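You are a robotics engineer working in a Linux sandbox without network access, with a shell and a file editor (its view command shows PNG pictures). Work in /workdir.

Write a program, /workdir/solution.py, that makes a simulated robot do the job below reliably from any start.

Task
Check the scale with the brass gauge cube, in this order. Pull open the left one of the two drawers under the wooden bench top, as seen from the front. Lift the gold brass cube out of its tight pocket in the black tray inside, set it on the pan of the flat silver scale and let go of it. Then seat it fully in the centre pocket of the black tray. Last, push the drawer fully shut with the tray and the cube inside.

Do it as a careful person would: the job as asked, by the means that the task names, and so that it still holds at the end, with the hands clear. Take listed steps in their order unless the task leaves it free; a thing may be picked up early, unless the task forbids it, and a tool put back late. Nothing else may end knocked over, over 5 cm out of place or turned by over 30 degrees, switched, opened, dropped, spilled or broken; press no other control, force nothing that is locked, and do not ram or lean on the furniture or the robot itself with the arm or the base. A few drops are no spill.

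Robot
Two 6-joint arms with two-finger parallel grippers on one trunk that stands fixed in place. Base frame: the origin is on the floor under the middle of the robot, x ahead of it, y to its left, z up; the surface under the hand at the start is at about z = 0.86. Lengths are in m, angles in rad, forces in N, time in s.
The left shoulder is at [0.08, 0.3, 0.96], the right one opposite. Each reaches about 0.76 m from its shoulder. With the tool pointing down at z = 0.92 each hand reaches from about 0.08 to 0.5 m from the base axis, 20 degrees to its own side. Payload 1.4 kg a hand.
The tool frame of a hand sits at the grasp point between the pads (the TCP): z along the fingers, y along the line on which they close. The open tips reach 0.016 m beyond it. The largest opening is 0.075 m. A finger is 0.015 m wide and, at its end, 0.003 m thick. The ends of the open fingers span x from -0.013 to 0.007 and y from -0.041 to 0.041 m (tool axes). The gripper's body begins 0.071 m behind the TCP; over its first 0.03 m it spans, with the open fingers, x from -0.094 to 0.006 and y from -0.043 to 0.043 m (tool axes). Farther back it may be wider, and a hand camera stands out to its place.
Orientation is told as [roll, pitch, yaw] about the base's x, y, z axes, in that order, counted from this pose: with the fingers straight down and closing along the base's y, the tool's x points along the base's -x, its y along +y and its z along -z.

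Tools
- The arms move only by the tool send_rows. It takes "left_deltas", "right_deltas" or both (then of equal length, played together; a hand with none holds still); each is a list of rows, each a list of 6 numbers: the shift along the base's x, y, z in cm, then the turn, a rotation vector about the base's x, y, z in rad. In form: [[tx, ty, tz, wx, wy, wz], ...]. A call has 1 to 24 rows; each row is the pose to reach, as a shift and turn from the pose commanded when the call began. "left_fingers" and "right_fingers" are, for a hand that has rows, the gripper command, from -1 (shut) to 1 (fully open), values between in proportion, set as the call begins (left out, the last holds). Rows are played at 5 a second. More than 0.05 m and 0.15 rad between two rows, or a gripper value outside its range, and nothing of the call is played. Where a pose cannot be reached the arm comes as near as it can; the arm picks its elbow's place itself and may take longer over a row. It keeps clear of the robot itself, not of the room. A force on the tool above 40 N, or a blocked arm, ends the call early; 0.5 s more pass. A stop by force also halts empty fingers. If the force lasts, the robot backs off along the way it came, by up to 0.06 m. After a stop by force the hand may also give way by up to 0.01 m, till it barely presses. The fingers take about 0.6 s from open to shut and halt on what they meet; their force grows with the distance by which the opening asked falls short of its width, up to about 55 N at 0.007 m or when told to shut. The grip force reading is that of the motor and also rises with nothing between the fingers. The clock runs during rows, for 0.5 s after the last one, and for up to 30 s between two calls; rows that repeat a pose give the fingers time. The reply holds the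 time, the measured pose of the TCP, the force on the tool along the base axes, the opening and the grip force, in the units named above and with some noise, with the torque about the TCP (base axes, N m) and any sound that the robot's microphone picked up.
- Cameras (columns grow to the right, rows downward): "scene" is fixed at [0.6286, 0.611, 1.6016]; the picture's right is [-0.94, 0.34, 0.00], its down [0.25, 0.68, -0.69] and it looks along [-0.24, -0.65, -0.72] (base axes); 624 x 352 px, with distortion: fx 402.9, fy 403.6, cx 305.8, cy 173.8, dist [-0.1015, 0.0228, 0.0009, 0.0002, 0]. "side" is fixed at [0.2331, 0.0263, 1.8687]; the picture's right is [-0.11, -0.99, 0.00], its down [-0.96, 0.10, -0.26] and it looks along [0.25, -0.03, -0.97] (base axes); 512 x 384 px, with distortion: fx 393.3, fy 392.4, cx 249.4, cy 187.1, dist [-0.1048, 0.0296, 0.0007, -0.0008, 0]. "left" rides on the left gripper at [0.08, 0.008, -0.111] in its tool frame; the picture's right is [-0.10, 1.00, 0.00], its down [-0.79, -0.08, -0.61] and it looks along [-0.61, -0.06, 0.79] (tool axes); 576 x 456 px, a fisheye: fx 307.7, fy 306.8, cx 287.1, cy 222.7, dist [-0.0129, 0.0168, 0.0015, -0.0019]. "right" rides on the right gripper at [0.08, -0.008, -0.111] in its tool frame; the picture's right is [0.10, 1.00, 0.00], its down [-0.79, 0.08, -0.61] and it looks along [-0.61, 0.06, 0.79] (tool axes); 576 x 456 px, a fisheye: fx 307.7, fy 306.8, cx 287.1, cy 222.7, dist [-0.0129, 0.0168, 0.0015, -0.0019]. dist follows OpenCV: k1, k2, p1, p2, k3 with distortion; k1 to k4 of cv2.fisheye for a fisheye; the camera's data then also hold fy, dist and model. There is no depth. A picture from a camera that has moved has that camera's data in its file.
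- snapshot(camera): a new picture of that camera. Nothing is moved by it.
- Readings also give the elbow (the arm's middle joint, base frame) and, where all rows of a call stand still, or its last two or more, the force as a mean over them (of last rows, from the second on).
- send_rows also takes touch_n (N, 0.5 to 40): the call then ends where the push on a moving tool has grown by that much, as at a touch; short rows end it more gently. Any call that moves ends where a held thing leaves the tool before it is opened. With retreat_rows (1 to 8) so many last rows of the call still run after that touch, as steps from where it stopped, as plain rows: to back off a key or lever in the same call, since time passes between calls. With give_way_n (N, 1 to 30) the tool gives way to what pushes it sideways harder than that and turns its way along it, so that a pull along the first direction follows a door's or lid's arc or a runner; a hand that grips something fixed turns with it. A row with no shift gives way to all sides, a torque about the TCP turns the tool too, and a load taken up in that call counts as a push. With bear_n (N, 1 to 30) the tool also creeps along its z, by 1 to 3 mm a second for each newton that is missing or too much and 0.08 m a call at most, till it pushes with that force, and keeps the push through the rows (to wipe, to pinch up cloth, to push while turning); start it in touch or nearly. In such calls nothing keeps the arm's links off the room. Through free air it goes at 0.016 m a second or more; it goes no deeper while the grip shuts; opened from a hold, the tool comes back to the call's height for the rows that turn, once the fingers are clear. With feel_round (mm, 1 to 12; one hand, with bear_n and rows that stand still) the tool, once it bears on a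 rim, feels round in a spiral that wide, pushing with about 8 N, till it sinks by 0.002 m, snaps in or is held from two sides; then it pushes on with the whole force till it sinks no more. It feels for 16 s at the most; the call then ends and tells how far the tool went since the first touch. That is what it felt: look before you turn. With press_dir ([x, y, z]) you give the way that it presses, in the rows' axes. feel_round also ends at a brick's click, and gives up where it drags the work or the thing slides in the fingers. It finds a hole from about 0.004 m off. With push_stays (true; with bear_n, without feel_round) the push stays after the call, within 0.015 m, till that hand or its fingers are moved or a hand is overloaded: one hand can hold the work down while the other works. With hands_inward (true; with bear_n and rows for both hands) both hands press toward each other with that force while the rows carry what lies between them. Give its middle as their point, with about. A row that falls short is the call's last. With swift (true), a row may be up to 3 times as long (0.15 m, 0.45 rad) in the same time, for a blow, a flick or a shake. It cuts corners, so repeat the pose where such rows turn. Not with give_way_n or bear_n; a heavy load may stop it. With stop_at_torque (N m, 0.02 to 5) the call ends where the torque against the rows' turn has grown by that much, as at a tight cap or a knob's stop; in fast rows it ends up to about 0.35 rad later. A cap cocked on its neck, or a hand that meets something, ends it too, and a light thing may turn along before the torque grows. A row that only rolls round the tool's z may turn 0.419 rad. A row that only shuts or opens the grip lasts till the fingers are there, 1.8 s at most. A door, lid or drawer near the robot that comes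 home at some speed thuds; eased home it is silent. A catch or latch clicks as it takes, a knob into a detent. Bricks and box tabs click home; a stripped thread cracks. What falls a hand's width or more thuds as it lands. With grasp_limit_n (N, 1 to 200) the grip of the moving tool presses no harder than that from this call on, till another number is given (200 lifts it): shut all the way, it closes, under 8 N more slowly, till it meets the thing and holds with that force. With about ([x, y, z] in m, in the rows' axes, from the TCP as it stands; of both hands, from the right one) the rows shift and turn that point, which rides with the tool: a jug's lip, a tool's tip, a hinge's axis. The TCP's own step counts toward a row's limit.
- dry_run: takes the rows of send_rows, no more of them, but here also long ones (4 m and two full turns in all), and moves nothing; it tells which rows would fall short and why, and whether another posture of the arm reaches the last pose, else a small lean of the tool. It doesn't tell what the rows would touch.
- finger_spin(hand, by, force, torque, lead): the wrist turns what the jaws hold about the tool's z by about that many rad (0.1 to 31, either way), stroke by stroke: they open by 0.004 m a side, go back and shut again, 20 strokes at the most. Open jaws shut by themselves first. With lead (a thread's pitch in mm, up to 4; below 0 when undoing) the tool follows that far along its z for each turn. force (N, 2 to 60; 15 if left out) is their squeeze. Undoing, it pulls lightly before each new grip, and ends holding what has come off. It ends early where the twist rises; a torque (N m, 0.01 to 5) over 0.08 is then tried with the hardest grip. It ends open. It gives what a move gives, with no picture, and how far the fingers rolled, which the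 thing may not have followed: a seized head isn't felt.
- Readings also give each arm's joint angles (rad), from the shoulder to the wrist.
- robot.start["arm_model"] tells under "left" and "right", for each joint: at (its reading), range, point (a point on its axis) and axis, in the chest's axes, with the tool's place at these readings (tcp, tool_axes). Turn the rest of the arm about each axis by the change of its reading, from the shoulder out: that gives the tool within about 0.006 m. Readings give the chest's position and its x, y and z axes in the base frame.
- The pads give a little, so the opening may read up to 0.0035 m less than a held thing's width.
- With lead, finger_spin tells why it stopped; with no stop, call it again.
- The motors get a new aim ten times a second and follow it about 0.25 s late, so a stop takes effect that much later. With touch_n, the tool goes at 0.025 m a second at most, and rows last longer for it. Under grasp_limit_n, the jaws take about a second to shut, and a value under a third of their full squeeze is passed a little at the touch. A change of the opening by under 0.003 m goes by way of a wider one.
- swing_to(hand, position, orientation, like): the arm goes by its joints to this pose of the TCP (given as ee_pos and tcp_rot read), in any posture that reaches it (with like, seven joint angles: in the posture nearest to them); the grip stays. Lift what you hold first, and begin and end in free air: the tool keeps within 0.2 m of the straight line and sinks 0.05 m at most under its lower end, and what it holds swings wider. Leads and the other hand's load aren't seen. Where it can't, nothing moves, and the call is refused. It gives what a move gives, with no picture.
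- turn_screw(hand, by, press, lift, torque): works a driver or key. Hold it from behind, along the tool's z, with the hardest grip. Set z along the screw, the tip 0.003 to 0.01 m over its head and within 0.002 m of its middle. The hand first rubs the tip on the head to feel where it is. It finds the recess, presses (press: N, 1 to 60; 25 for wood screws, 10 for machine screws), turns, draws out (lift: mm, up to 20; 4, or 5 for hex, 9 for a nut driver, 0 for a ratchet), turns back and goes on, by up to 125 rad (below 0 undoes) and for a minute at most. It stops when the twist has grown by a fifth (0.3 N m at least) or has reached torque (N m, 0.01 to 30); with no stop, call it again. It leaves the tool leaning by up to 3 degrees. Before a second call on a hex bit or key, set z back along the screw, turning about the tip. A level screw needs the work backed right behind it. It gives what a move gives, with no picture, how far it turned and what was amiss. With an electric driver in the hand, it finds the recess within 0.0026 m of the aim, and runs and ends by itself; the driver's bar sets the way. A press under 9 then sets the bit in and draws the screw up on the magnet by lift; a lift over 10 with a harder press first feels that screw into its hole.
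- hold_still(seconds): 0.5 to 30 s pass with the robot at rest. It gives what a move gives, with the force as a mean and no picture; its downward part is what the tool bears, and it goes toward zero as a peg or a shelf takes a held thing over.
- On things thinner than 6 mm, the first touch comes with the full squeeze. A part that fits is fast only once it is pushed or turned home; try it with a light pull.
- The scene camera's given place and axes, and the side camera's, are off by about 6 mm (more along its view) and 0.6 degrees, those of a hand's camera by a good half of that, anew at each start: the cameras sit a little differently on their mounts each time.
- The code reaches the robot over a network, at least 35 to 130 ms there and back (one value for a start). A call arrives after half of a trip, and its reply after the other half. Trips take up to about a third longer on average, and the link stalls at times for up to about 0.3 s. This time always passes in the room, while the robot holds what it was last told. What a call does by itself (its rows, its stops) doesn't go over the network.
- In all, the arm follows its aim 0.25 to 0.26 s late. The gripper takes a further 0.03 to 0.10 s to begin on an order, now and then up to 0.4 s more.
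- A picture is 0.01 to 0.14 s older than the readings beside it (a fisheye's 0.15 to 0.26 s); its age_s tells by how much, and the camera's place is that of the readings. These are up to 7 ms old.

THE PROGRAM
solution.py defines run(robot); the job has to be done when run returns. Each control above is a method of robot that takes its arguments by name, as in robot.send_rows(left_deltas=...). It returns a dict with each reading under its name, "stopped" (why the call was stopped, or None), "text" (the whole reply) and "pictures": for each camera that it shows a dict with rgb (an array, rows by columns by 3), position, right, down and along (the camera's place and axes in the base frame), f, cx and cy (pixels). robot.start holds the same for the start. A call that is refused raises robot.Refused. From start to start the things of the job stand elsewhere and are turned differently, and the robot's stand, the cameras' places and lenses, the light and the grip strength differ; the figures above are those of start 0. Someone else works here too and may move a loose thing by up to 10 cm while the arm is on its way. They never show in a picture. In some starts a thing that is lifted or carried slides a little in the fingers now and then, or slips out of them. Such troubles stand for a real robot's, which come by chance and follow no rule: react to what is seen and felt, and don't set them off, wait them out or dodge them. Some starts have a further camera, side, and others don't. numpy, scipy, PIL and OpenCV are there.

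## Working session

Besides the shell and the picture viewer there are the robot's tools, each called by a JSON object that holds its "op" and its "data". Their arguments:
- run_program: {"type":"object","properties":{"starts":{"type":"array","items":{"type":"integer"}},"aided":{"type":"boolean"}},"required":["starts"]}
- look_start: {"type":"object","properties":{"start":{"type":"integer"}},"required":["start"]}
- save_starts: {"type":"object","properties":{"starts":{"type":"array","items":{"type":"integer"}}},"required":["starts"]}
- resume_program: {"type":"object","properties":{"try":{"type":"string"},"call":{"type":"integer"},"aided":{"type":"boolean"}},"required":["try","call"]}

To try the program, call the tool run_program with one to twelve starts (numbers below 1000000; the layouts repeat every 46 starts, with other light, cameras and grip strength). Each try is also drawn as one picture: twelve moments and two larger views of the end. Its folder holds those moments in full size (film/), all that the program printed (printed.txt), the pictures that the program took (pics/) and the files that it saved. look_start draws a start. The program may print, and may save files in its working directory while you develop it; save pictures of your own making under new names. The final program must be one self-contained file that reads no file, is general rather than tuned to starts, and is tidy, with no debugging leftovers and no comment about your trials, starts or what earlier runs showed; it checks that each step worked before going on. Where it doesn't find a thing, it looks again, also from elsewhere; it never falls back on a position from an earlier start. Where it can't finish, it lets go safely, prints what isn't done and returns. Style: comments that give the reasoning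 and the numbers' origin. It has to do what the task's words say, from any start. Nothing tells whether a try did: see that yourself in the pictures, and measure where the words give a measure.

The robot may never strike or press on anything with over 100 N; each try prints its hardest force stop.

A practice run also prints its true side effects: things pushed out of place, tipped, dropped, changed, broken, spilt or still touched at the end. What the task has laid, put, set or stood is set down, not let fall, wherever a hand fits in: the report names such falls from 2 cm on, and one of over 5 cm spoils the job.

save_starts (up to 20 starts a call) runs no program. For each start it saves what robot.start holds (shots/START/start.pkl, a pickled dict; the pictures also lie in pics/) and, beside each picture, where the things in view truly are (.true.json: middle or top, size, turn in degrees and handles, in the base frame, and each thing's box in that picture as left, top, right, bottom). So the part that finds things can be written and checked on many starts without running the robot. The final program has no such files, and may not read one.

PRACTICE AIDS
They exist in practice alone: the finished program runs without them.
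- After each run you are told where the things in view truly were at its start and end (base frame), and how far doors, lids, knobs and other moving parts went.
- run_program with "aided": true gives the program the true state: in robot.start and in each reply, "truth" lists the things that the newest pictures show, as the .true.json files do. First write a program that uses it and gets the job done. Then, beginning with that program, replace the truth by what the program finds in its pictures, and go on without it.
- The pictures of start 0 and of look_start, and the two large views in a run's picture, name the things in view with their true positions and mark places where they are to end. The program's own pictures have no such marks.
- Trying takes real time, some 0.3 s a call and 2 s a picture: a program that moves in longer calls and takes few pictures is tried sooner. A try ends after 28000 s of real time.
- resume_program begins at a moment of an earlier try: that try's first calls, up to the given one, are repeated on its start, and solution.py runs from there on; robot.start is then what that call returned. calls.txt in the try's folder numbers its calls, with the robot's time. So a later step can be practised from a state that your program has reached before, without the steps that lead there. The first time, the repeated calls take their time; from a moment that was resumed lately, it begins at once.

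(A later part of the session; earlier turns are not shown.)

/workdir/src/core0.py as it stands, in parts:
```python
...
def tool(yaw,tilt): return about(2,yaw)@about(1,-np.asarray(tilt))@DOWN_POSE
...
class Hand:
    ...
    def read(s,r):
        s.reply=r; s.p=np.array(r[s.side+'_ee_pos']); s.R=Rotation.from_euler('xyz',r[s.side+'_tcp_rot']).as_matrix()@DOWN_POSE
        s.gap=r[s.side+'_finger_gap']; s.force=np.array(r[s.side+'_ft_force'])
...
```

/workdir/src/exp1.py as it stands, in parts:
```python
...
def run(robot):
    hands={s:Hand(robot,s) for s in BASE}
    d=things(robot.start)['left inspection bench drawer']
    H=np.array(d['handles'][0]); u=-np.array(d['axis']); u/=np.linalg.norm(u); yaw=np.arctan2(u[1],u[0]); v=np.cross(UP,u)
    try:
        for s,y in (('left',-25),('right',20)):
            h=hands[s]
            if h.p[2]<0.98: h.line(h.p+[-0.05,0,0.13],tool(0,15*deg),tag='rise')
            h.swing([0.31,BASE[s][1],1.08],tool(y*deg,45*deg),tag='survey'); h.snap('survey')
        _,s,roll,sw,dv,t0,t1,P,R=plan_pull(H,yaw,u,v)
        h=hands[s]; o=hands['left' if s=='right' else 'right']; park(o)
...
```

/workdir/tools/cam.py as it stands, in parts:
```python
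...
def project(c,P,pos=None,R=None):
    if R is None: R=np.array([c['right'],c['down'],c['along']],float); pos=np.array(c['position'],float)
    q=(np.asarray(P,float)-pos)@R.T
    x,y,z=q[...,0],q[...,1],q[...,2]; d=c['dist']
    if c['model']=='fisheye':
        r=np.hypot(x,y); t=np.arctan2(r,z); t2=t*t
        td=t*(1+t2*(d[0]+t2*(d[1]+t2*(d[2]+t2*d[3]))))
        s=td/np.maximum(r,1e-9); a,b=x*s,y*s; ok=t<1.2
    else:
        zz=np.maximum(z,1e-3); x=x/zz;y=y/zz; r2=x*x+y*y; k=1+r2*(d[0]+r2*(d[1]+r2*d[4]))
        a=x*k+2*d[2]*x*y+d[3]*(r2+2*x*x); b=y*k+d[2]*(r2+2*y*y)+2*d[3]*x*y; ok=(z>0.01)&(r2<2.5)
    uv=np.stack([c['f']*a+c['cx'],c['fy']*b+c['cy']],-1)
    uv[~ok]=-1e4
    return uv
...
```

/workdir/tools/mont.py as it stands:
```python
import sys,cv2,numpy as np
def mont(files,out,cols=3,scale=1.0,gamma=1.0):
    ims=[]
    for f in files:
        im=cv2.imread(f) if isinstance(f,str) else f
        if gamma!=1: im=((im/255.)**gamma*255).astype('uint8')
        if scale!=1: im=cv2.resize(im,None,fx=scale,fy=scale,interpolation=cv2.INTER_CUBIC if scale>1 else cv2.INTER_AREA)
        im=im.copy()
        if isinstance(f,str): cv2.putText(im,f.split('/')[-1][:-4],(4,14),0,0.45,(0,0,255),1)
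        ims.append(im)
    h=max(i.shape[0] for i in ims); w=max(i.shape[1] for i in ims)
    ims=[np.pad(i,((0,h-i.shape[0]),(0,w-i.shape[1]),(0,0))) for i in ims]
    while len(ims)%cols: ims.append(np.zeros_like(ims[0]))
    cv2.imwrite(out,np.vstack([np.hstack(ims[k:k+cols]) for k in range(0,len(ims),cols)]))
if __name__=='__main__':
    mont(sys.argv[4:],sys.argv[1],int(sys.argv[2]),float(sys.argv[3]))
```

View /tmp/m.png

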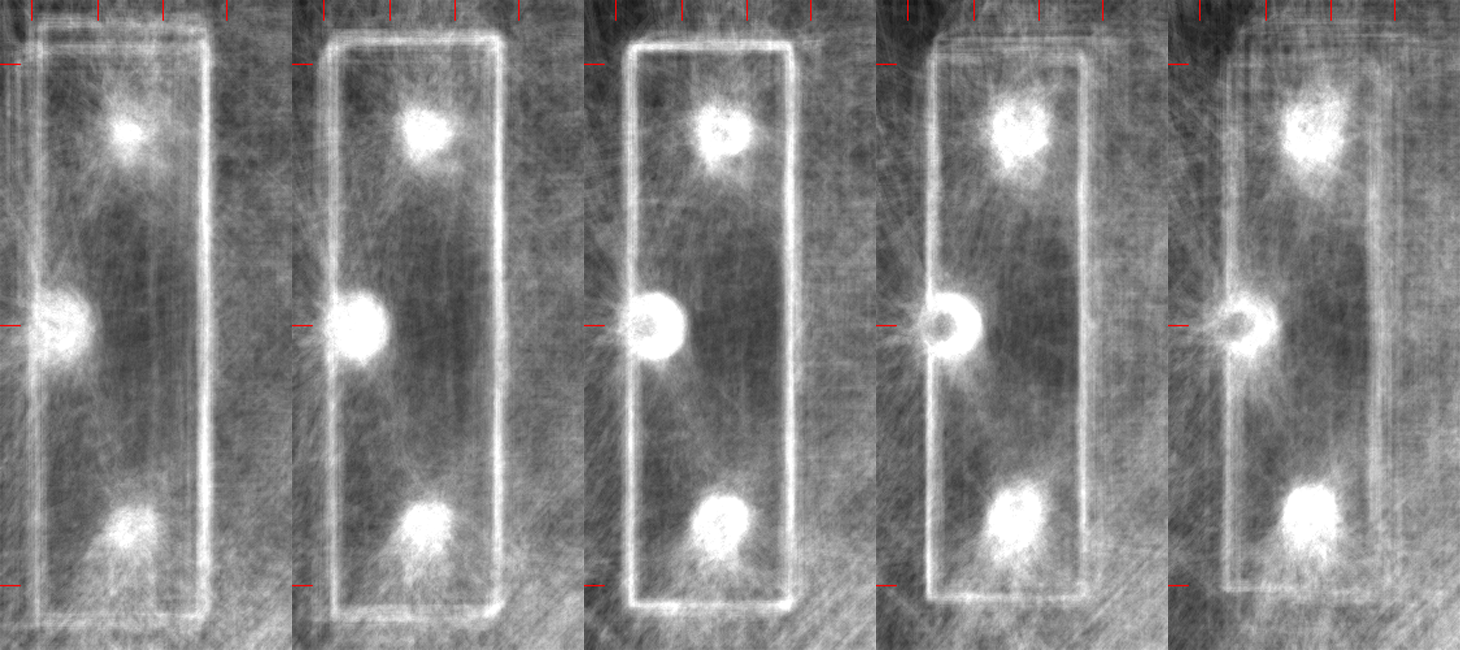

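```bash
mkdir -p /workdir/src && cd /workdir && cat > src/10_geometry.py <<'E'
import itertools
import time
from typing import NamedTuple

import cv2
import numpy as np
from scipy.spatial.transform import Rotation

# ---------------------------------------------------------------------------
# Poses
# ---------------------------------------------------------------------------

DEG = np.pi / 180
UP = np.array([0.0, 0.0, 1.0])
TOOL_DOWN = np.diag([-1.0, 1.0, -1.0])  # the tool's axes at roll = pitch = yaw = 0


def about(axis, angle):
    """Rotation matrices about axis 0, 1 or 2, for one angle or an array of them."""
    angle = np.asarray(angle, float)
    i, j = (axis + 1) % 3, (axis + 2) % 3
    R = np.zeros(angle.shape + (3, 3))
    R[..., axis, axis] = 1
    R[..., i, i] = R[..., j, j] = np.cos(angle)
    R[..., j, i] = np.sin(angle)
    R[..., i, j] = -np.sin(angle)
    return R


def turn(vector):
    return Rotation.from_rotvec(np.array(vector, float)).as_matrix()


def turn_vector(R):
    return Rotation.from_matrix(R).as_rotvec()


def unit(vectors):
    return vectors / np.maximum(np.linalg.norm(vectors, axis=-1, keepdims=True), 1e-12)


def wrapped(angle, period=2 * np.pi):
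    return (angle + period / 2) % period - period / 2


class Pose(NamedTuple):
    """A frame: its origin p, and its axes as the columns of R."""
    p: np.ndarray
    R: np.ndarray

    def place(self, points):
        return np.asarray(points, float) @ self.R.T + self.p

    def local(self, points):
        return (np.asarray(points, float) - self.p) @ self.R

    def __matmul__(self, other):
        return Pose(self.place(other.p), self.R @ other.R)

    def inverse(self):
        return Pose(-self.p @ self.R, self.R.T)

    def shifted(self, by):
        return Pose(self.p + by, self.R)

    @property
    def yaw(self):
        return np.arctan2(self.R[1, 0] - self.R[0, 1], self.R[0, 0] + self.R[1, 1])


def upright(p, yaw=0.0):
    return Pose(np.array(p, float), about(2, yaw))


def pointing(yaw, tilt):
    """Tool axes with the fingers tilted from straight down toward the heading yaw.
    The jaws close level, and the hand's camera hangs on the side opposite the heading."""
    return about(2, yaw) @ about(1, -np.asarray(tilt)) @ TOOL_DOWN


def corners(low, high):
    return np.array(list(itertools.product(*zip(low, high))), float)

E
cat > src/20_world.py <<'E'

# ---------------------------------------------------------------------------
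# Sizes of the things (m).  Where they stand is always found in the pictures.
# ---------------------------------------------------------------------------

# The bench's frame lies on the floor under the middle of the shut left handle:
# x runs into the bench, y to the left as seen from the front.
BENCH_TOP, SLAB_BOTTOM = 0.86, 0.82
BENCH_EDGE = -0.016                     # the top overhangs the handle by this much
BENCH_LEFT_END = 0.446
HANDLE_HEIGHT = 0.758
PANEL_FRONT, PANEL_BACK = 0.035, 0.053  # the two faces of the drawer's front panel
PANEL_BOTTOM, PANEL_TOP = 0.69, 0.81
DRAWER_HALF_WIDTH = 0.33                # to the inner faces of its side walls
DRAWER_FLOOR = 0.707
DRAWER_TRAVEL = 0.445

CUBE = 0.025
# The tray's frame lies in the middle of its top face; it has 3 x 3 pockets.
TRAY_SIDE, TRAY_THICKNESS = 0.136, 0.011
POCKET_PITCH, POCKET_SIDE, POCKET_DEPTH = 0.042, 0.028, 0.003
TRAY_TOP = DRAWER_FLOOR + TRAY_THICKNESS
# The scale's frame lies in the middle of its top face, with x away from the display.
SCALE_SIZE, SCALE_TOP = (0.17, 0.22), 0.878
PAN_MIDDLE, PAN_SIZE = np.array([0.018, 0.0, 0.0]), np.array([0.14, 0.146])

E
cat > src/30_vision.py <<'E'

# ---------------------------------------------------------------------------
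# Pictures
# ---------------------------------------------------------------------------

# The corners of one finger in the tool's frame, with y counted from its pad.
FINGER = np.array([[0.007, 0, 0.016], [-0.013, 0, 0.016], [0.007, 0.003, 0.016],
                   [-0.013, 0.003, 0.016], [0.007, 0.022, -0.045], [-0.032, 0, -0.014],
                   [0.007, 0, -0.058], [0.007, 0.022, -0.058], [-0.09, 0, -0.038],
                   [-0.09, 0.022, -0.038]])


class View:
    """One picture, with its camera's place as the robot reckons it."""

    def __init__(self, picture, tool=None, gap=None):
        self.eye = np.array(picture["position"], float)
        self.axes = np.array([picture[name] for name in ("right", "down", "along")], float)
        self.focal = np.array([picture["f"], picture.get("fy", picture["f"])])
        self.middle = np.array([picture["cx"], picture["cy"]])
        self.dist = np.r_[picture.get("dist", []), np.zeros(5)][:5]
        self.fisheye = picture.get("model") == "fisheye"
        self.rgb = cv2.GaussianBlur(picture["rgb"].astype(np.float32), (0, 0), 0.6)
        red, green, blue = np.moveaxis(self.rgb, -1, 0)
        grey = (red + green + blue) / 3
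        # Shadows scale a picture, so edges are weighed by ratios: the log of the
        # brightness, and the share of red over blue (high for wood, highest for brass).
        self.light = np.log(grey + 8)
        self.warmth = (red - blue) / (red + blue + 16)
        self.free = np.pad(np.ones((grey.shape[0] - 6, grey.shape[1] - 6), np.float32), 3)
        if self.fisheye:  # the lens leaves the picture's corners black
            rows, columns = np.indices(grey.shape)
            self.free[np.hypot(columns - self.middle[0], rows - self.middle[1]) > 315] = 0
        if tool is not None:
            for side in (1, -1):
                self.hide(tool.place((FINGER + [0, gap / 2, 0]) * [1, side, 1]))
            self.hide(tool.place(corners((-0.094, -0.06, -0.11), (0.007, 0.06, -0.055))))

    def project(self, points):
        x, y, z = np.moveaxis((np.asarray(points, float) - self.eye) @ self.axes.T, -1, 0)
        k = self.dist
        if self.fisheye:
            radius = np.maximum(np.hypot(x, y), 1e-9)
            angle = np.arctan2(radius, z)
            s = angle * (1 + np.polyval([k[3], k[2], k[1], k[0], 0], angle ** 2)) / radius
            flat, ahead = np.stack([x * s, y * s], -1), angle < 1.7
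        else:
            x, y = x / np.maximum(z, 1e-3), y / np.maximum(z, 1e-3)
            r2 = x * x + y * y
            s = 1 + np.polyval([k[4], k[1], k[0], 0], r2)
            flat = np.stack([x * s + 2 * k[2] * x * y + k[3] * (r2 + 2 * x * x),
                             y * s + 2 * k[3] * x * y + k[2] * (r2 + 2 * y * y)], -1)
            ahead = (z > 0.01) & (r2 < 2.5)
        return np.where(ahead[..., None], flat * self.focal + self.middle, -1000.0)

    def hide(self, solid, rim=6):
        """Mark what lies behind a convex solid as unusable; the rim (px) allows for
        the camera's seat on its mount."""
        mix = np.linspace(0, 1, 6)[:, None, None, None]  # a fisheye bends the edges
        pixels = self.project(mix * solid + (1 - mix) * solid[:, None]).reshape(-1, 2)
        hull = cv2.convexHull(pixels[pixels[:, 0] > -1000].round().astype(np.int32))
        cv2.fillConvexPoly(self.free, hull, 0)
        cv2.polylines(self.free, [hull], True, 0, 2 * rim + 1)


def sample(image, pixels):
    """The image's values at an array of (column, row) pairs; zero outside it."""
    grid = np.asarray(pixels, np.float32).reshape(len(pixels), -1, 2)
    values = cv2.remap(image, grid, None, cv2.INTER_LINEAR)
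    return values.reshape(pixels.shape[:-1] + image.shape[2:])


def find_rectangle(view, image, step, size, guess, span, yaws, cell=0.002):
    """Search the level plane through guess for a rectangle that is lower in image than its
    surroundings, by about step.  Gives its pose and the share of its outline that shows."""
    half = np.round(np.array(size) / 2 / cell).astype(int)
    strip, count = 4, int(span / cell)
    x, y = [np.arange(-n, n + 1) * cell for n in half + count + strip]
    grid = np.stack(np.broadcast_arrays(x[:, None], y, 0.0), -1)
    best = (guess, 0.0)
    for yaw in yaws:
        frame = upright(guess.p, guess.yaw + yaw)
        pixels = view.project(frame.place(grid))
        values, free = sample(image, pixels), sample(view.free, pixels)
        score = 0
        for axis, side in itertools.product((0, 1), (1, -1)):
            out, back = (np.roll(values, -s * side * strip // 2, axis) for s in (1, -1))
            rise = np.clip((out - back) / step, -0.5, 1)
            rise *= np.roll(free, strip // 2, axis) * np.roll(free, -strip // 2, axis)
            length = 2 * half[1 - axis] + 1
            along = cv2.blur(rise, (length, 3) if axis == 0 else (3, length))
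            score = score + np.roll(along, -side * half[axis], axis) / 4
        inner = tuple(slice(n + strip, -n - strip) for n in half)
        at = np.unravel_index(np.argmax(score[inner]), score[inner].shape)
        if score[inner][at] > best[1]:
            best = (Pose(frame.place(grid[inner][at]), frame.R), float(score[inner][at]))
    return best


def edge(start, end, rising, step, count):
    """Rows of (point, direction, the way in which the image rises across it, usual rise)."""
    start, end = np.array(start, float), np.array(end, float)
    points = start + (np.arange(count)[:, None] + 0.5) / count * (end - start)
    return np.c_[points, np.tile(np.r_[unit(end - start), rising, step], (count, 1))]


def fit_edges(view, image, edges_from, guess, shift, lean, reaches):
    """Move a model from guess until its edges lie on the picture's (robust Gauss-Newton).
    shift and lean say how far off the guess may be, per axis of the model; reaches (px)
    how far each round searches across the edges.  Gives the pose and the share of the
    edge points in view that found their edge."""
    spread = np.r_[np.broadcast_to(shift, 3), np.broadcast_to(lean, 3)]
    change, support = np.zeros(6), 0.0
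    for reach in reaches:
        pose = guess @ Pose(change[:3], turn(change[3:]))
        edges = edges_from(pose.local(view.eye))
        points, usual = edges[:, :3], edges[:, 9]
        pixels = view.project(pose.place(points))
        along, rising = (view.project(pose.place(points + 1e-4 * edges[:, k:k + 3])) - pixels
                         for k in (3, 6))
        along = unit(along)
        across = unit(rising - along * np.sum(rising * along, -1, keepdims=True))
        offsets = np.arange(-reach - 1, reach + 1.01, 0.5)
        line = pixels[:, None] + offsets[:, None] * across[:, None]
        profile = np.mean([sample(image, line + k * along[:, None]) for k in range(-2, 3)], 0)
        free = sample(view.free, line) > 0.99
        rise = (profile[:, 4:] - profile[:, :-4]) * free[:, 4:] * free[:, :-4]
        rise /= usual[:, None]
        offsets, seen = offsets[2:-2], free[:, len(offsets) // 2]
        if seen.sum() < 10:
            return guess, 0.0
        # Of several edges take a near one; the square root keeps a harsh one from winning.
        merit = np.sqrt(np.maximum(rise, 0)) * (1 - 0.3 * (offsets / reach) ** 2)
        peak = (rise[:, 1:-1] >= rise[:, :-2]) & (rise[:, 1:-1] >= rise[:, 2:])
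        at = 1 + np.argmax(merit[:, 1:-1] * peak, 1)
        rows = np.arange(len(at))
        before, top, after = (rise[rows, at + k] for k in (-1, 0, 1))
        found = offsets[at] + 0.25 * np.clip((after - before) / np.maximum(
            2 * top - before - after, 1e-6), -1, 1)
        trust = np.clip(top, 0, 1) * seen * peak[rows, at - 1]
        slopes = np.stack([np.sum((view.project(
            (guess @ Pose(c[:3], turn(c[3:]))).place(points)) - pixels) * across, -1) / 1e-4
            for c in change + 1e-4 * np.eye(6)], -1)
        move = np.zeros(6)
        for width in np.geomspace(reach, max(reach / 5, 0.6), 6):
            # Neighbouring points share their errors, so each counts as good to 2 widths.
            weights = trust / (1 + ((found - slopes @ move) / width) ** 2) ** 2 / (2 * width) ** 2
            move = np.linalg.solve((slopes.T * weights) @ slopes + np.diag(spread ** -2.0),
                                   (slopes.T * weights) @ found - change / spread ** 2)
        change += move
        support = np.mean(((abs(found - slopes @ move) < 1) & (trust > 0.35))[seen])
    return guess @ Pose(change[:3], turn(change[3:])), float(support)


SIDES = [(np.array([x, y, 0.0]), np.array([-y, x, 0.0]))
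         for x, y in ((1, 0), (0, 1), (-1, 0), (0, -1))]  # (outward, along) of a square


def tray_outline(eye):
    """The dark tray against the lighter floor: a side that faces the eye shows down to its foot."""
    edges, half = [], TRAY_SIDE / 2
    for out, along in SIDES:
        middle = out * half - UP * TRAY_THICKNESS * (eye @ out > half)
        edges.append(edge(middle - along * half, middle + along * half, out, 0.15, 24))
    return np.vstack(edges)

E
cat > tools/lib.py <<'E'
import sys,glob,pickle; sys.path.insert(0,'/workdir/tools')
exec(''.join(open(f).read() for f in sorted(glob.glob('/workdir/src/[0-9][0-9]_*.py'))))
from mont import mont
np.set_printoptions(precision=4,suppress=True,linewidth=200)
def load(run): return pickle.load(open(f'/workdir/runs/{run}/log.pkl','rb'))
def pics(run): return [(t,s,p,R,list(r['pictures'].values())[0],r) for t,s,p,R,r in load(run) if r.get('pictures')]
def big(v,k=2,gamma=0.6,mask=True):
    im=cv2.resize(v.rgb[...,::-1],None,fx=k,fy=k,interpolation=cv2.INTER_CUBIC); im=(np.clip(im/255.,0,1)**gamma*255).astype('uint8').copy()
    if mask:
        m=cv2.resize(v.free,None,fx=k,fy=k,interpolation=cv2.INTER_NEAREST).astype('uint8'); cv2.drawContours(im,cv2.findContours(m,cv2.RETR_LIST,cv2.CHAIN_APPROX_NONE)[0],-1,(255,0,255),1)
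    return im
def dots(im,v,P,col=(0,255,0),k=2,r=1):
    for p in v.project(P).reshape(-1,2):
        if p[0]>-900: cv2.circle(im,tuple(((p*k+(k-1)/2)*16).astype(int)),int(r*16),col,-1,cv2.LINE_AA,4)
def wire(im,v,pose,lo,hi,col=(0,255,0),k=2):
    C=corners(lo,hi)
    for i in range(8):
        for j in range(i):
            if bin(i^j).count('1')==1:
                uv=v.project(pose.place(np.linspace(C[i],C[j],40)))
                for p,q in zip(uv,uv[1:]):
                    if p[0]>-900 and q[0]>-900: cv2.line(im,tuple(((p*k+(k-1)/2)*16).astype(int)),tuple(((q*k+(k-1)/2)*16).astype(int)),col,1,cv2.LINE_AA,4)
def T(r): return {x['name']:x for x in r['truth']}
E
cat > /tmp/a.py <<'E'
exec(open('/workdir/tools/lib.py').read())
ims=[]
for s in (2,3,4,5,10,11):
  for t,sd,p,R,c,r in pics(f'009_start{s}'):
    if t.startswith('tray'):
        tr=T(r)['black sample tray middle centre pocket']; true=upright(np.array(tr['top'])+[0,0,0.003],(tr['yaw']+90)*DEG)
        v=View(c,Pose(p,R),r['gap']); t0=time.time()
        g,sc=find_rectangle(v,v.light,0.25,(TRAY_SIDE,)*2,true.shifted([0.03,-0.04,-0.003]),0.15,np.arange(-40,46,10)*DEG); t1=time.time()
        f,su=fit_edges(v,v.light,tray_outline,g,0.015,4*DEG,(8,6,4,3,2,2))
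        print(s,t,round(sc,2),round(su,2),((f.p-true.p)*1000).round(1),(turn_vector(f.R@true.R.T)/DEG).round(1),round(t1-t0,2),round(time.time()-t1,2))
        im=big(v); dots(im,v,g.place(tray_outline(g.local(v.eye))[:,:3]),(0,0,255)); dots(im,v,f.place(tray_outline(f.local(v.eye))[:,:3]))
        for i,j in itertools.product((-1,0,1),repeat=2): dots(im,v,f.place(corners((-.014,-.014,0),(.014,.014,0))+[i*.042,j*.042,0]),(0,255,255))
        if t=='tray1': ims.append(im[40:700,250:900])
mont(ims,'/tmp/m.png',3,1)
E
python3 /tmp/a.py
```

```text
2 tray0 0.86 0.95 [3.9 1.4 0.1] [1.5 0.5 0.1] 0.13 0.03
2 tray1 0.73 0.94 [ 1.7 -2.  -2. ] [1.4 0.2 0.3] 0.14 0.03
3 tray0 0.7 0.95 [-6.9 10.   3.7] [ 2.2  1.8 -2.8] 0.14 0.03
3 tray1 0.66 0.57 [-17.3   7.8   2.1] [ 2.3  1.6 -2.6] 0.14 0.03
4 tray0 0.74 0.96 [-7.  -1.   3.6] [-0.4  0.8  2.1] 0.15 0.03
4 tray1 0.65 0.94 [-8.2 -0.6  1.9] [-0.5  1.   2.1] 0.15 0.03
5 tray0 0.82 0.95 [-6.5  6.6 -0.7] [0.8 2.6 0.7] 0.15 0.03
5 tray1 0.82 0.94 [-3.6  1.9 -2.8] [1.  2.3 0.6] 0.15 0.03
10 tray0 0.69 0.95 [-2.4 29.   7.3] [ 4.1 -0.2 -0.9] 0.15 0.03
10 tray1 0.42 0.45 [ 8.1 21.7 -8. ] [ 0.  -1.2 -1. ] 0.15 0.03
11 tray0 0.78 0.95 [ 4.7 -4.2  2.2] [-1.   0.4  0.1] 0.14 0.03
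11 tray1 0.58 0.94 [ 2.3 -1.1  2. ] [-0.9  0.4  0.4] 0.14 0.03
```

View /tmp/m.png

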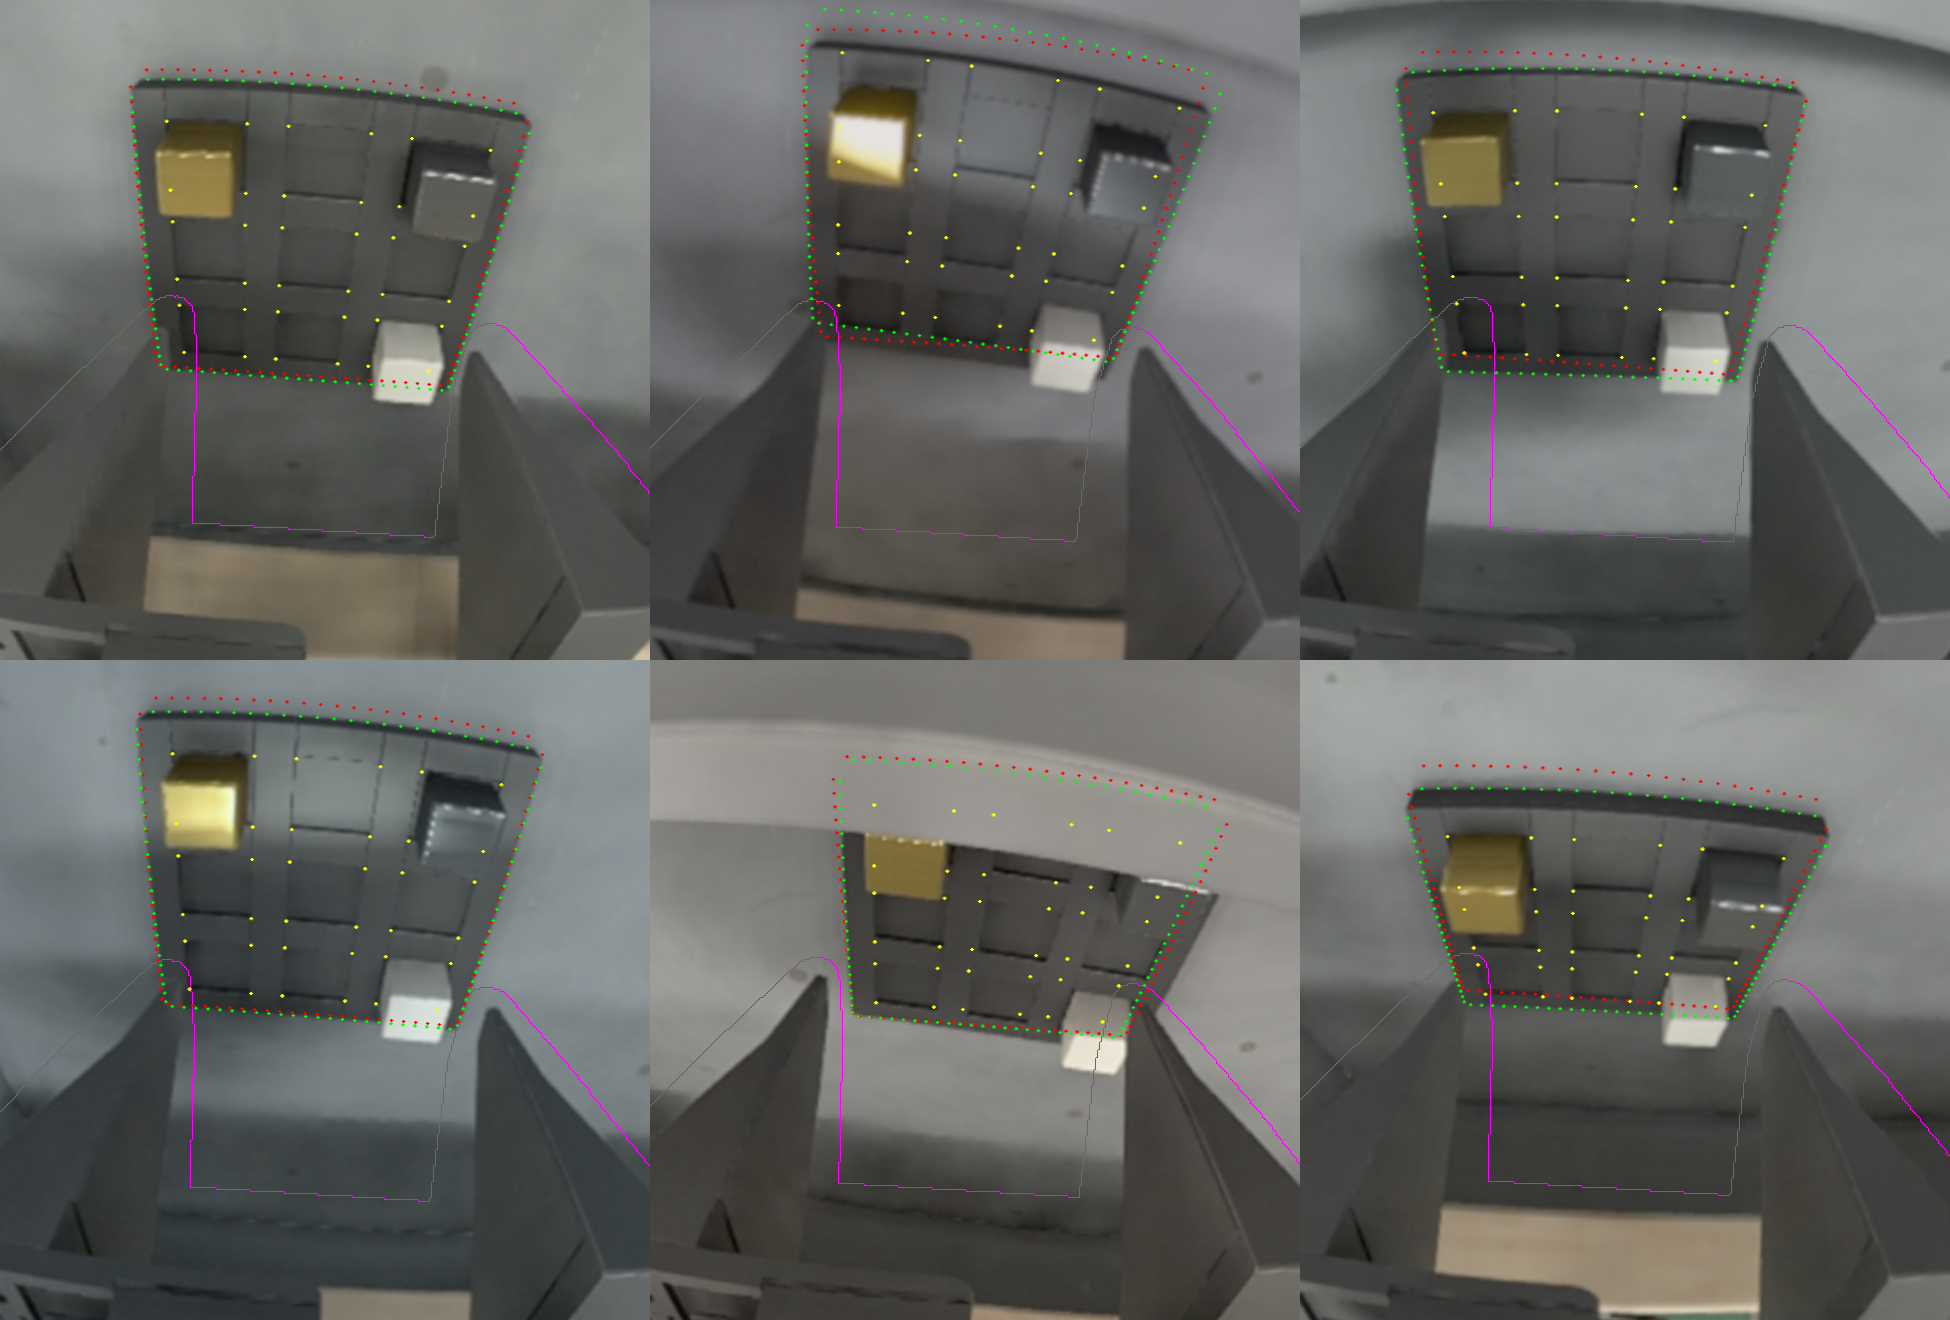

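```bash
cd /workdir; cat > /tmp/a.py <<'E'
exec(open('/workdir/tools/lib.py').read())
ims=[]; data=[]
for s in (2,3,4,5,10,11):
  for t,sd,p,R,c,r in pics(f'009_start{s}'):
    if t.startswith('tray'):
        tr=T(r)['black sample tray middle centre pocket']; true=upright(np.array(tr['top'])+[0,0,0.003],(tr['yaw']+90)*DEG)
        v=View(c,Pose(p,R),r['gap'])
        g,sc=find_rectangle(v,v.light,0.25,(TRAY_SIDE,)*2,true.shifted([0.03,-0.04,-0.003]),0.15,np.arange(-40,46,10)*DEG)
        f,su=fit_edges(v,v.light,tray_outline,g,0.015,4*DEG,(16,12,8,5,3,2,2))
        print(s,t,round(sc,2),round(su,2),((f.p-true.p)*1000).round(1),(turn_vector(f.R@true.R.T)/DEG).round(1))
        if su>0.8:
            d=T(r)['left inspection bench drawer']; H=np.array(d['handles'][0])*[1,1,0]; D=f@true.inverse()@upright(H,true.yaw)
            data.append((v,D,d['now'])); print('   eye',D.local(v.eye))
def grad(v): return np.minimum(np.hypot(*np.gradient(v.light)),0.06).astype('float32')
def acc(P,bench=False):
    a=0;n=1e-3
    for v,D,now in data:
        px=v.project(D.place(P+[now*bench,0,0])); fr=sample(v.free,px); a=a+(sample(grad(v),px)*fr).sum(-1); n=n+fr.sum(-1)
    return a/np.maximum(n,P.shape[2]*2)
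def show(m,A,Z):
    im=cv2.cvtColor(np.clip(m/m.max()*255,0,255).astype('uint8'),cv2.COLOR_GRAY2BGR); im=cv2.resize(im,None,fx=4,fy=4,interpolation=cv2.INTER_CUBIC)
    for i,a in enumerate(A):
        if abs(a/0.02-round(a/0.02))<1e-3: cv2.line(im,(i*4+2,0),(i*4+2,10),(0,0,255)); cv2.putText(im,f'{a:.2f}',(i*4-12,24),0,0.4,(0,0,255))
    for i,a in enumerate(Z):
        if abs(a/0.02-round(a/0.02))<1e-3: cv2.line(im,(0,i*4+2),(10,i*4+2),(0,0,255)); cv2.putText(im,f'{a:.2f}',(12,i*4+6),0,0.4,(0,0,255))
    ims.append(im)
Z=np.arange(0.88,0.68,-0.001)
U=np.arange(-0.02,0.12,0.001); P=np.stack(np.broadcast_arrays(U[None,:,None],np.linspace(-.25,.1,40),Z[:,None,None]),-1); show(acc(P),U,Z)
U=np.arange(-0.08,0.08,0.001); P=np.stack(np.broadcast_arrays(U[None,:,None],np.linspace(-.4,.3,60),Z[:,None,None]),-1); show(acc(P,True),U,Z)
V=np.arange(-0.40,-0.26,0.001); P=np.stack(np.broadcast_arrays(np.linspace(.08,.3,40),V[None,:,None],Z[:,None,None]),-1); show(acc(P),V,Z)
mont(ims,'/tmp/m.png',3,1)
E
python3 /tmp/a.py
```

```text
2 tray0 0.86 0.95 [3.9 1.4 0. ] [1.5 0.5 0.1]
   eye [ 0.1578 -0.1583  1.0002]
2 tray1 0.73 0.94 [ 1.7 -2.  -2. ] [1.4 0.2 0.3]
   eye [ 0.1607 -0.1538  0.9147]
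3 tray0 0.7 0.95 [-6.9 10.   3.7] [ 2.2  1.8 -2.8]
   eye [ 0.0323 -0.0555  0.9955]
3 tray1 0.66 0.94 [-5.4  7.2  1.7] [ 2.4  1.7 -2.7]
   eye [ 0.0343 -0.0517  0.9129]
4 tray0 0.74 0.96 [-7.  -1.   3.6] [-0.4  0.8  2.1]
   eye [ 0.0386 -0.0743  1.0021]
4 tray1 0.65 0.94 [-8.2 -0.6  1.9] [-0.5  1.   2.1]
   eye [ 0.0384 -0.0716  0.9147]
5 tray0 0.82 0.95 [-6.5  6.6 -0.8] [0.7 2.6 0.7]
   eye [ 0.0844 -0.1593  0.9993]
5 tray1 0.82 0.94 [-3.6  1.9 -2.8] [1.  2.3 0.6]
   eye [ 0.0874 -0.1549  0.9143]
10 tray0 0.69 0.95 [-2.4 29.   7.3] [ 4.1 -0.2 -0.9]
   eye [-0.0031 -0.0427  0.9732]
10 tray1 0.42 0.64 [-2.3 23.5  5.7] [ 4.2  0.4 -1.2]
11 tray0 0.78 0.95 [ 4.7 -4.2  2.2] [-1.1  0.4  0.1]
   eye [ 0.0685 -0.161   0.9431]
11 tray1 0.58 0.94 [ 2.3 -1.1  2. ] [-0.9  0.3  0.4]
   eye [ 0.074  -0.1567  0.8555]
```

View /tmp/m.png

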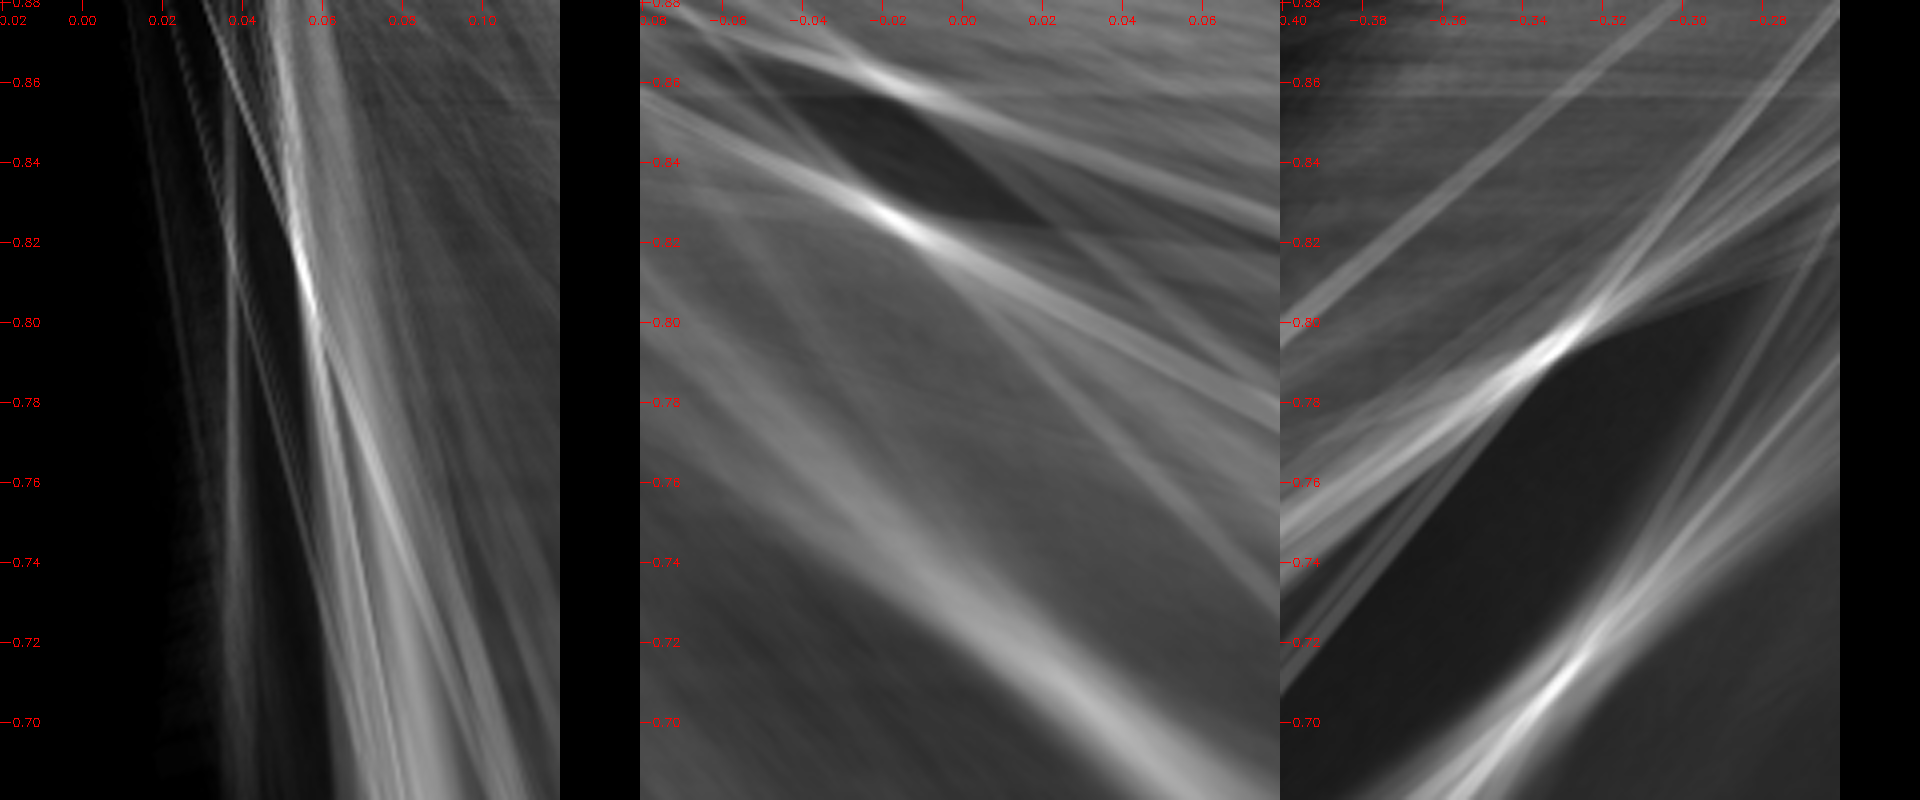

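```bash
cd /workdir && python3 - <<'E'
s=open('src/20_world.py').read()
s=s.replace("BENCH_TOP, SLAB_BOTTOM = 0.86, 0.82","BENCH_TOP, SLAB_BOTTOM = 0.86, 0.825").replace("0.035, 0.053  #","0.037, 0.055  #").replace("PANEL_BOTTOM, PANEL_TOP = 0.69, 0.81","PANEL_BOTTOM, PANEL_TOP = 0.70, 0.815")
s=s.replace("DRAWER_FLOOR = 0.707","DRAWER_FLOOR, WALL_TOP = 0.707, 0.795")
open('src/20_world.py','w').write(s)
E
cat > src/40_arm.py <<'E'

# ---------------------------------------------------------------------------
# The arms' build (lengths and ranges from the robot's arm model)
# ---------------------------------------------------------------------------

SIGN = {"left": 1, "right": -1}
SHOULDER = {side: np.array([0.06, 0.3 * sign, 0.96]) for side, sign in SIGN.items()}
SHOULDER_OFFSET, UPPER_ARM, WRIST_LINK = 0.02, 0.264, 0.074
FOREARM, FOREARM_CRANK = np.hypot(0.245, 0.06), np.arctan2(0.06, 0.245)
WRIST_TO_TCP = np.array([0.044, 0, 0.1663])
# Joints: heading, lift, elbow bend, nod, sway, roll.
JOINT_LOW = np.array([-2.5, -1.535, 0, -1.535, -1.535, -2.059])
JOINT_HIGH = np.array([2.5, 2.059, 2.81, 1.535, 1.535, 2.059])


def joints_for(side, P, R):
    """Joint angles for tool poses, and the room left: the angle to the nearest joint limit,
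    where a centimetre of spare reach counts as 0.2 rad.  Negative means out of reach."""
    wrist = P - R @ WRIST_TO_TCP - SHOULDER[side]
    heading = np.arctan2(wrist[..., 1], wrist[..., 0])
    M = about(2, -heading) @ R @ TOOL_DOWN
    pitch = np.arctan2(M[..., 0, 2], M[..., 2, 2])
    sway = -np.arcsin(np.clip(M[..., 1, 2], -1, 1))
    roll = np.arctan2(M[..., 1, 0], M[..., 1, 1])
    out = np.hypot(wrist[..., 0], wrist[..., 1]) - SHOULDER_OFFSET + WRIST_LINK * np.sin(pitch)
    up = wrist[..., 2] + WRIST_LINK * np.cos(pitch)
    span = np.hypot(out, up)
    bend = np.arccos(np.clip((span ** 2 - UPPER_ARM ** 2 - FOREARM ** 2)
                             / (2 * UPPER_ARM * FOREARM), -1, 1))
    lift = np.arctan2(out, up) - np.arctan2(FOREARM * np.sin(bend),
                                            UPPER_ARM + FOREARM * np.cos(bend))
    nod = wrapped(pitch - lift - bend - FOREARM_CRANK + np.pi)
    joints = np.stack([heading, lift, bend, nod, sway, roll], -1)
    room = np.minimum(joints - JOINT_LOW, JOINT_HIGH - joints)
    room[..., 2] = np.minimum(20 * (UPPER_ARM + FOREARM - span), JOINT_HIGH[2] - bend)
    return joints, room.min(-1)


def chain(side, joints):
    """Tool places and axes for joint angles, and points along the arm."""
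    heading, lift, bend, nod, sway, roll = np.moveaxis(joints, -1, 0)
    pitch = nod + lift + bend + FOREARM_CRANK - np.pi
    plane = about(2, heading)

    def way(angle):
        return plane[..., 0] * np.sin(angle)[..., None] + UP * np.cos(angle)[..., None]

    elbow = SHOULDER[side] + SHOULDER_OFFSET * plane[..., 0] + UPPER_ARM * way(lift)
    knuckle = elbow + FOREARM * way(lift + bend)
    wrist = knuckle - WRIST_LINK * way(pitch)
    motor = wrist + 0.06 * way(pitch + np.pi / 2)
    R = plane @ about(1, pitch) @ about(0, sway) @ about(2, roll) @ TOOL_DOWN
    along = [elbow + share * (knuckle - elbow) for share in (0, 0.25, 0.5, 0.75, 1)]
    return wrist + R @ WRIST_TO_TCP, R, np.stack(along + [wrist, motor], -2)


ARM_RADII = [0.05, 0.04, 0.04, 0.04, 0.05, 0.04, 0.04]
# Balls (x, y, z, radius) in the tool's frame that cover a finger (y from its pad; the
# first two are its tip), and the gripper's body with the camera on its stalk.
FINGER_BALLS = np.array([[0.003, 0.001, 0.012, 0.004], [-0.009, 0.001, 0.012, 0.004],
                         [-0.001, 0.005, -0.018, 0.008], [-0.026, 0.005, -0.02, 0.008],
                         [-0.004, 0.011, -0.046, 0.012], [-0.045, 0.011, -0.04, 0.012],
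                         [-0.08, 0.011, -0.049, 0.012]])
BODY_BALLS = np.array([[x, y, -0.078, 0.021] for x in (-0.014, -0.074) for y in (-0.026, 0.026)]
                      + [[-0.044, 0, z, 0.031] for z in (-0.105, -0.135)]
                      + [[x, 0, -0.117, 0.012] for x in (0.0, 0.03, 0.055)]
                      + [[0.085, 0, -0.118, 0.021]])
TIPS = 4  # the fingertips' balls come first


def balls(side, joints, gap):
    """Middles and radii of balls that cover the arm at these joint angles."""
    P, R, arm = chain(side, joints)
    fingers = (FINGER_BALLS + [0, gap / 2, 0, 0])[:, None] * [[1, 1, 1, 1], [1, -1, 1, 1]]
    hand = np.vstack([fingers.reshape(-1, 4), BODY_BALLS])
    middles = P[..., None, :] + hand[:, :3] @ np.swapaxes(R, -1, -2)
    return np.concatenate([middles, arm], -2), np.r_[hand[:, 3], ARM_RADII]

E
cat > /tmp/a.py <<'E'
exec(open('/workdir/tools/lib.py').read())
ims=[]
for run in ('009_start10','009_start5','009_start3'):
  last={}
  for t,sd,p,R,r in load(run):
    if 'left_ee_pos' in r: last=r
    if t=='fixed':
        v=View(list(r['pictures'].values())[0]); im=big(v,2,mask=False)
        for s in SIGN:
            P=np.array(last[s+'_ee_pos']); R=Rotation.from_euler('xyz',last[s+'_tcp_rot']).as_matrix()@TOOL_DOWN
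            C,rad=balls(s,joints_for(s,P,R)[0],last[s+'_finger_gap'])
            for c,q in zip(C,rad):
                a=v.project(c); b=v.project(c+q*unit(np.cross(c-v.eye,UP)))
                if a[0]>-900: cv2.circle(im,tuple((a*2).astype(int)),int(2*np.linalg.norm(a-b)),(0,255,0),1,cv2.LINE_AA)
        ims.append(im)
mont([ims[0],ims[1],ims[2],ims[5]],'/tmp/m.png',2,0.8)
E
python3 /tmp/a.py
```

```text
(no output)
```

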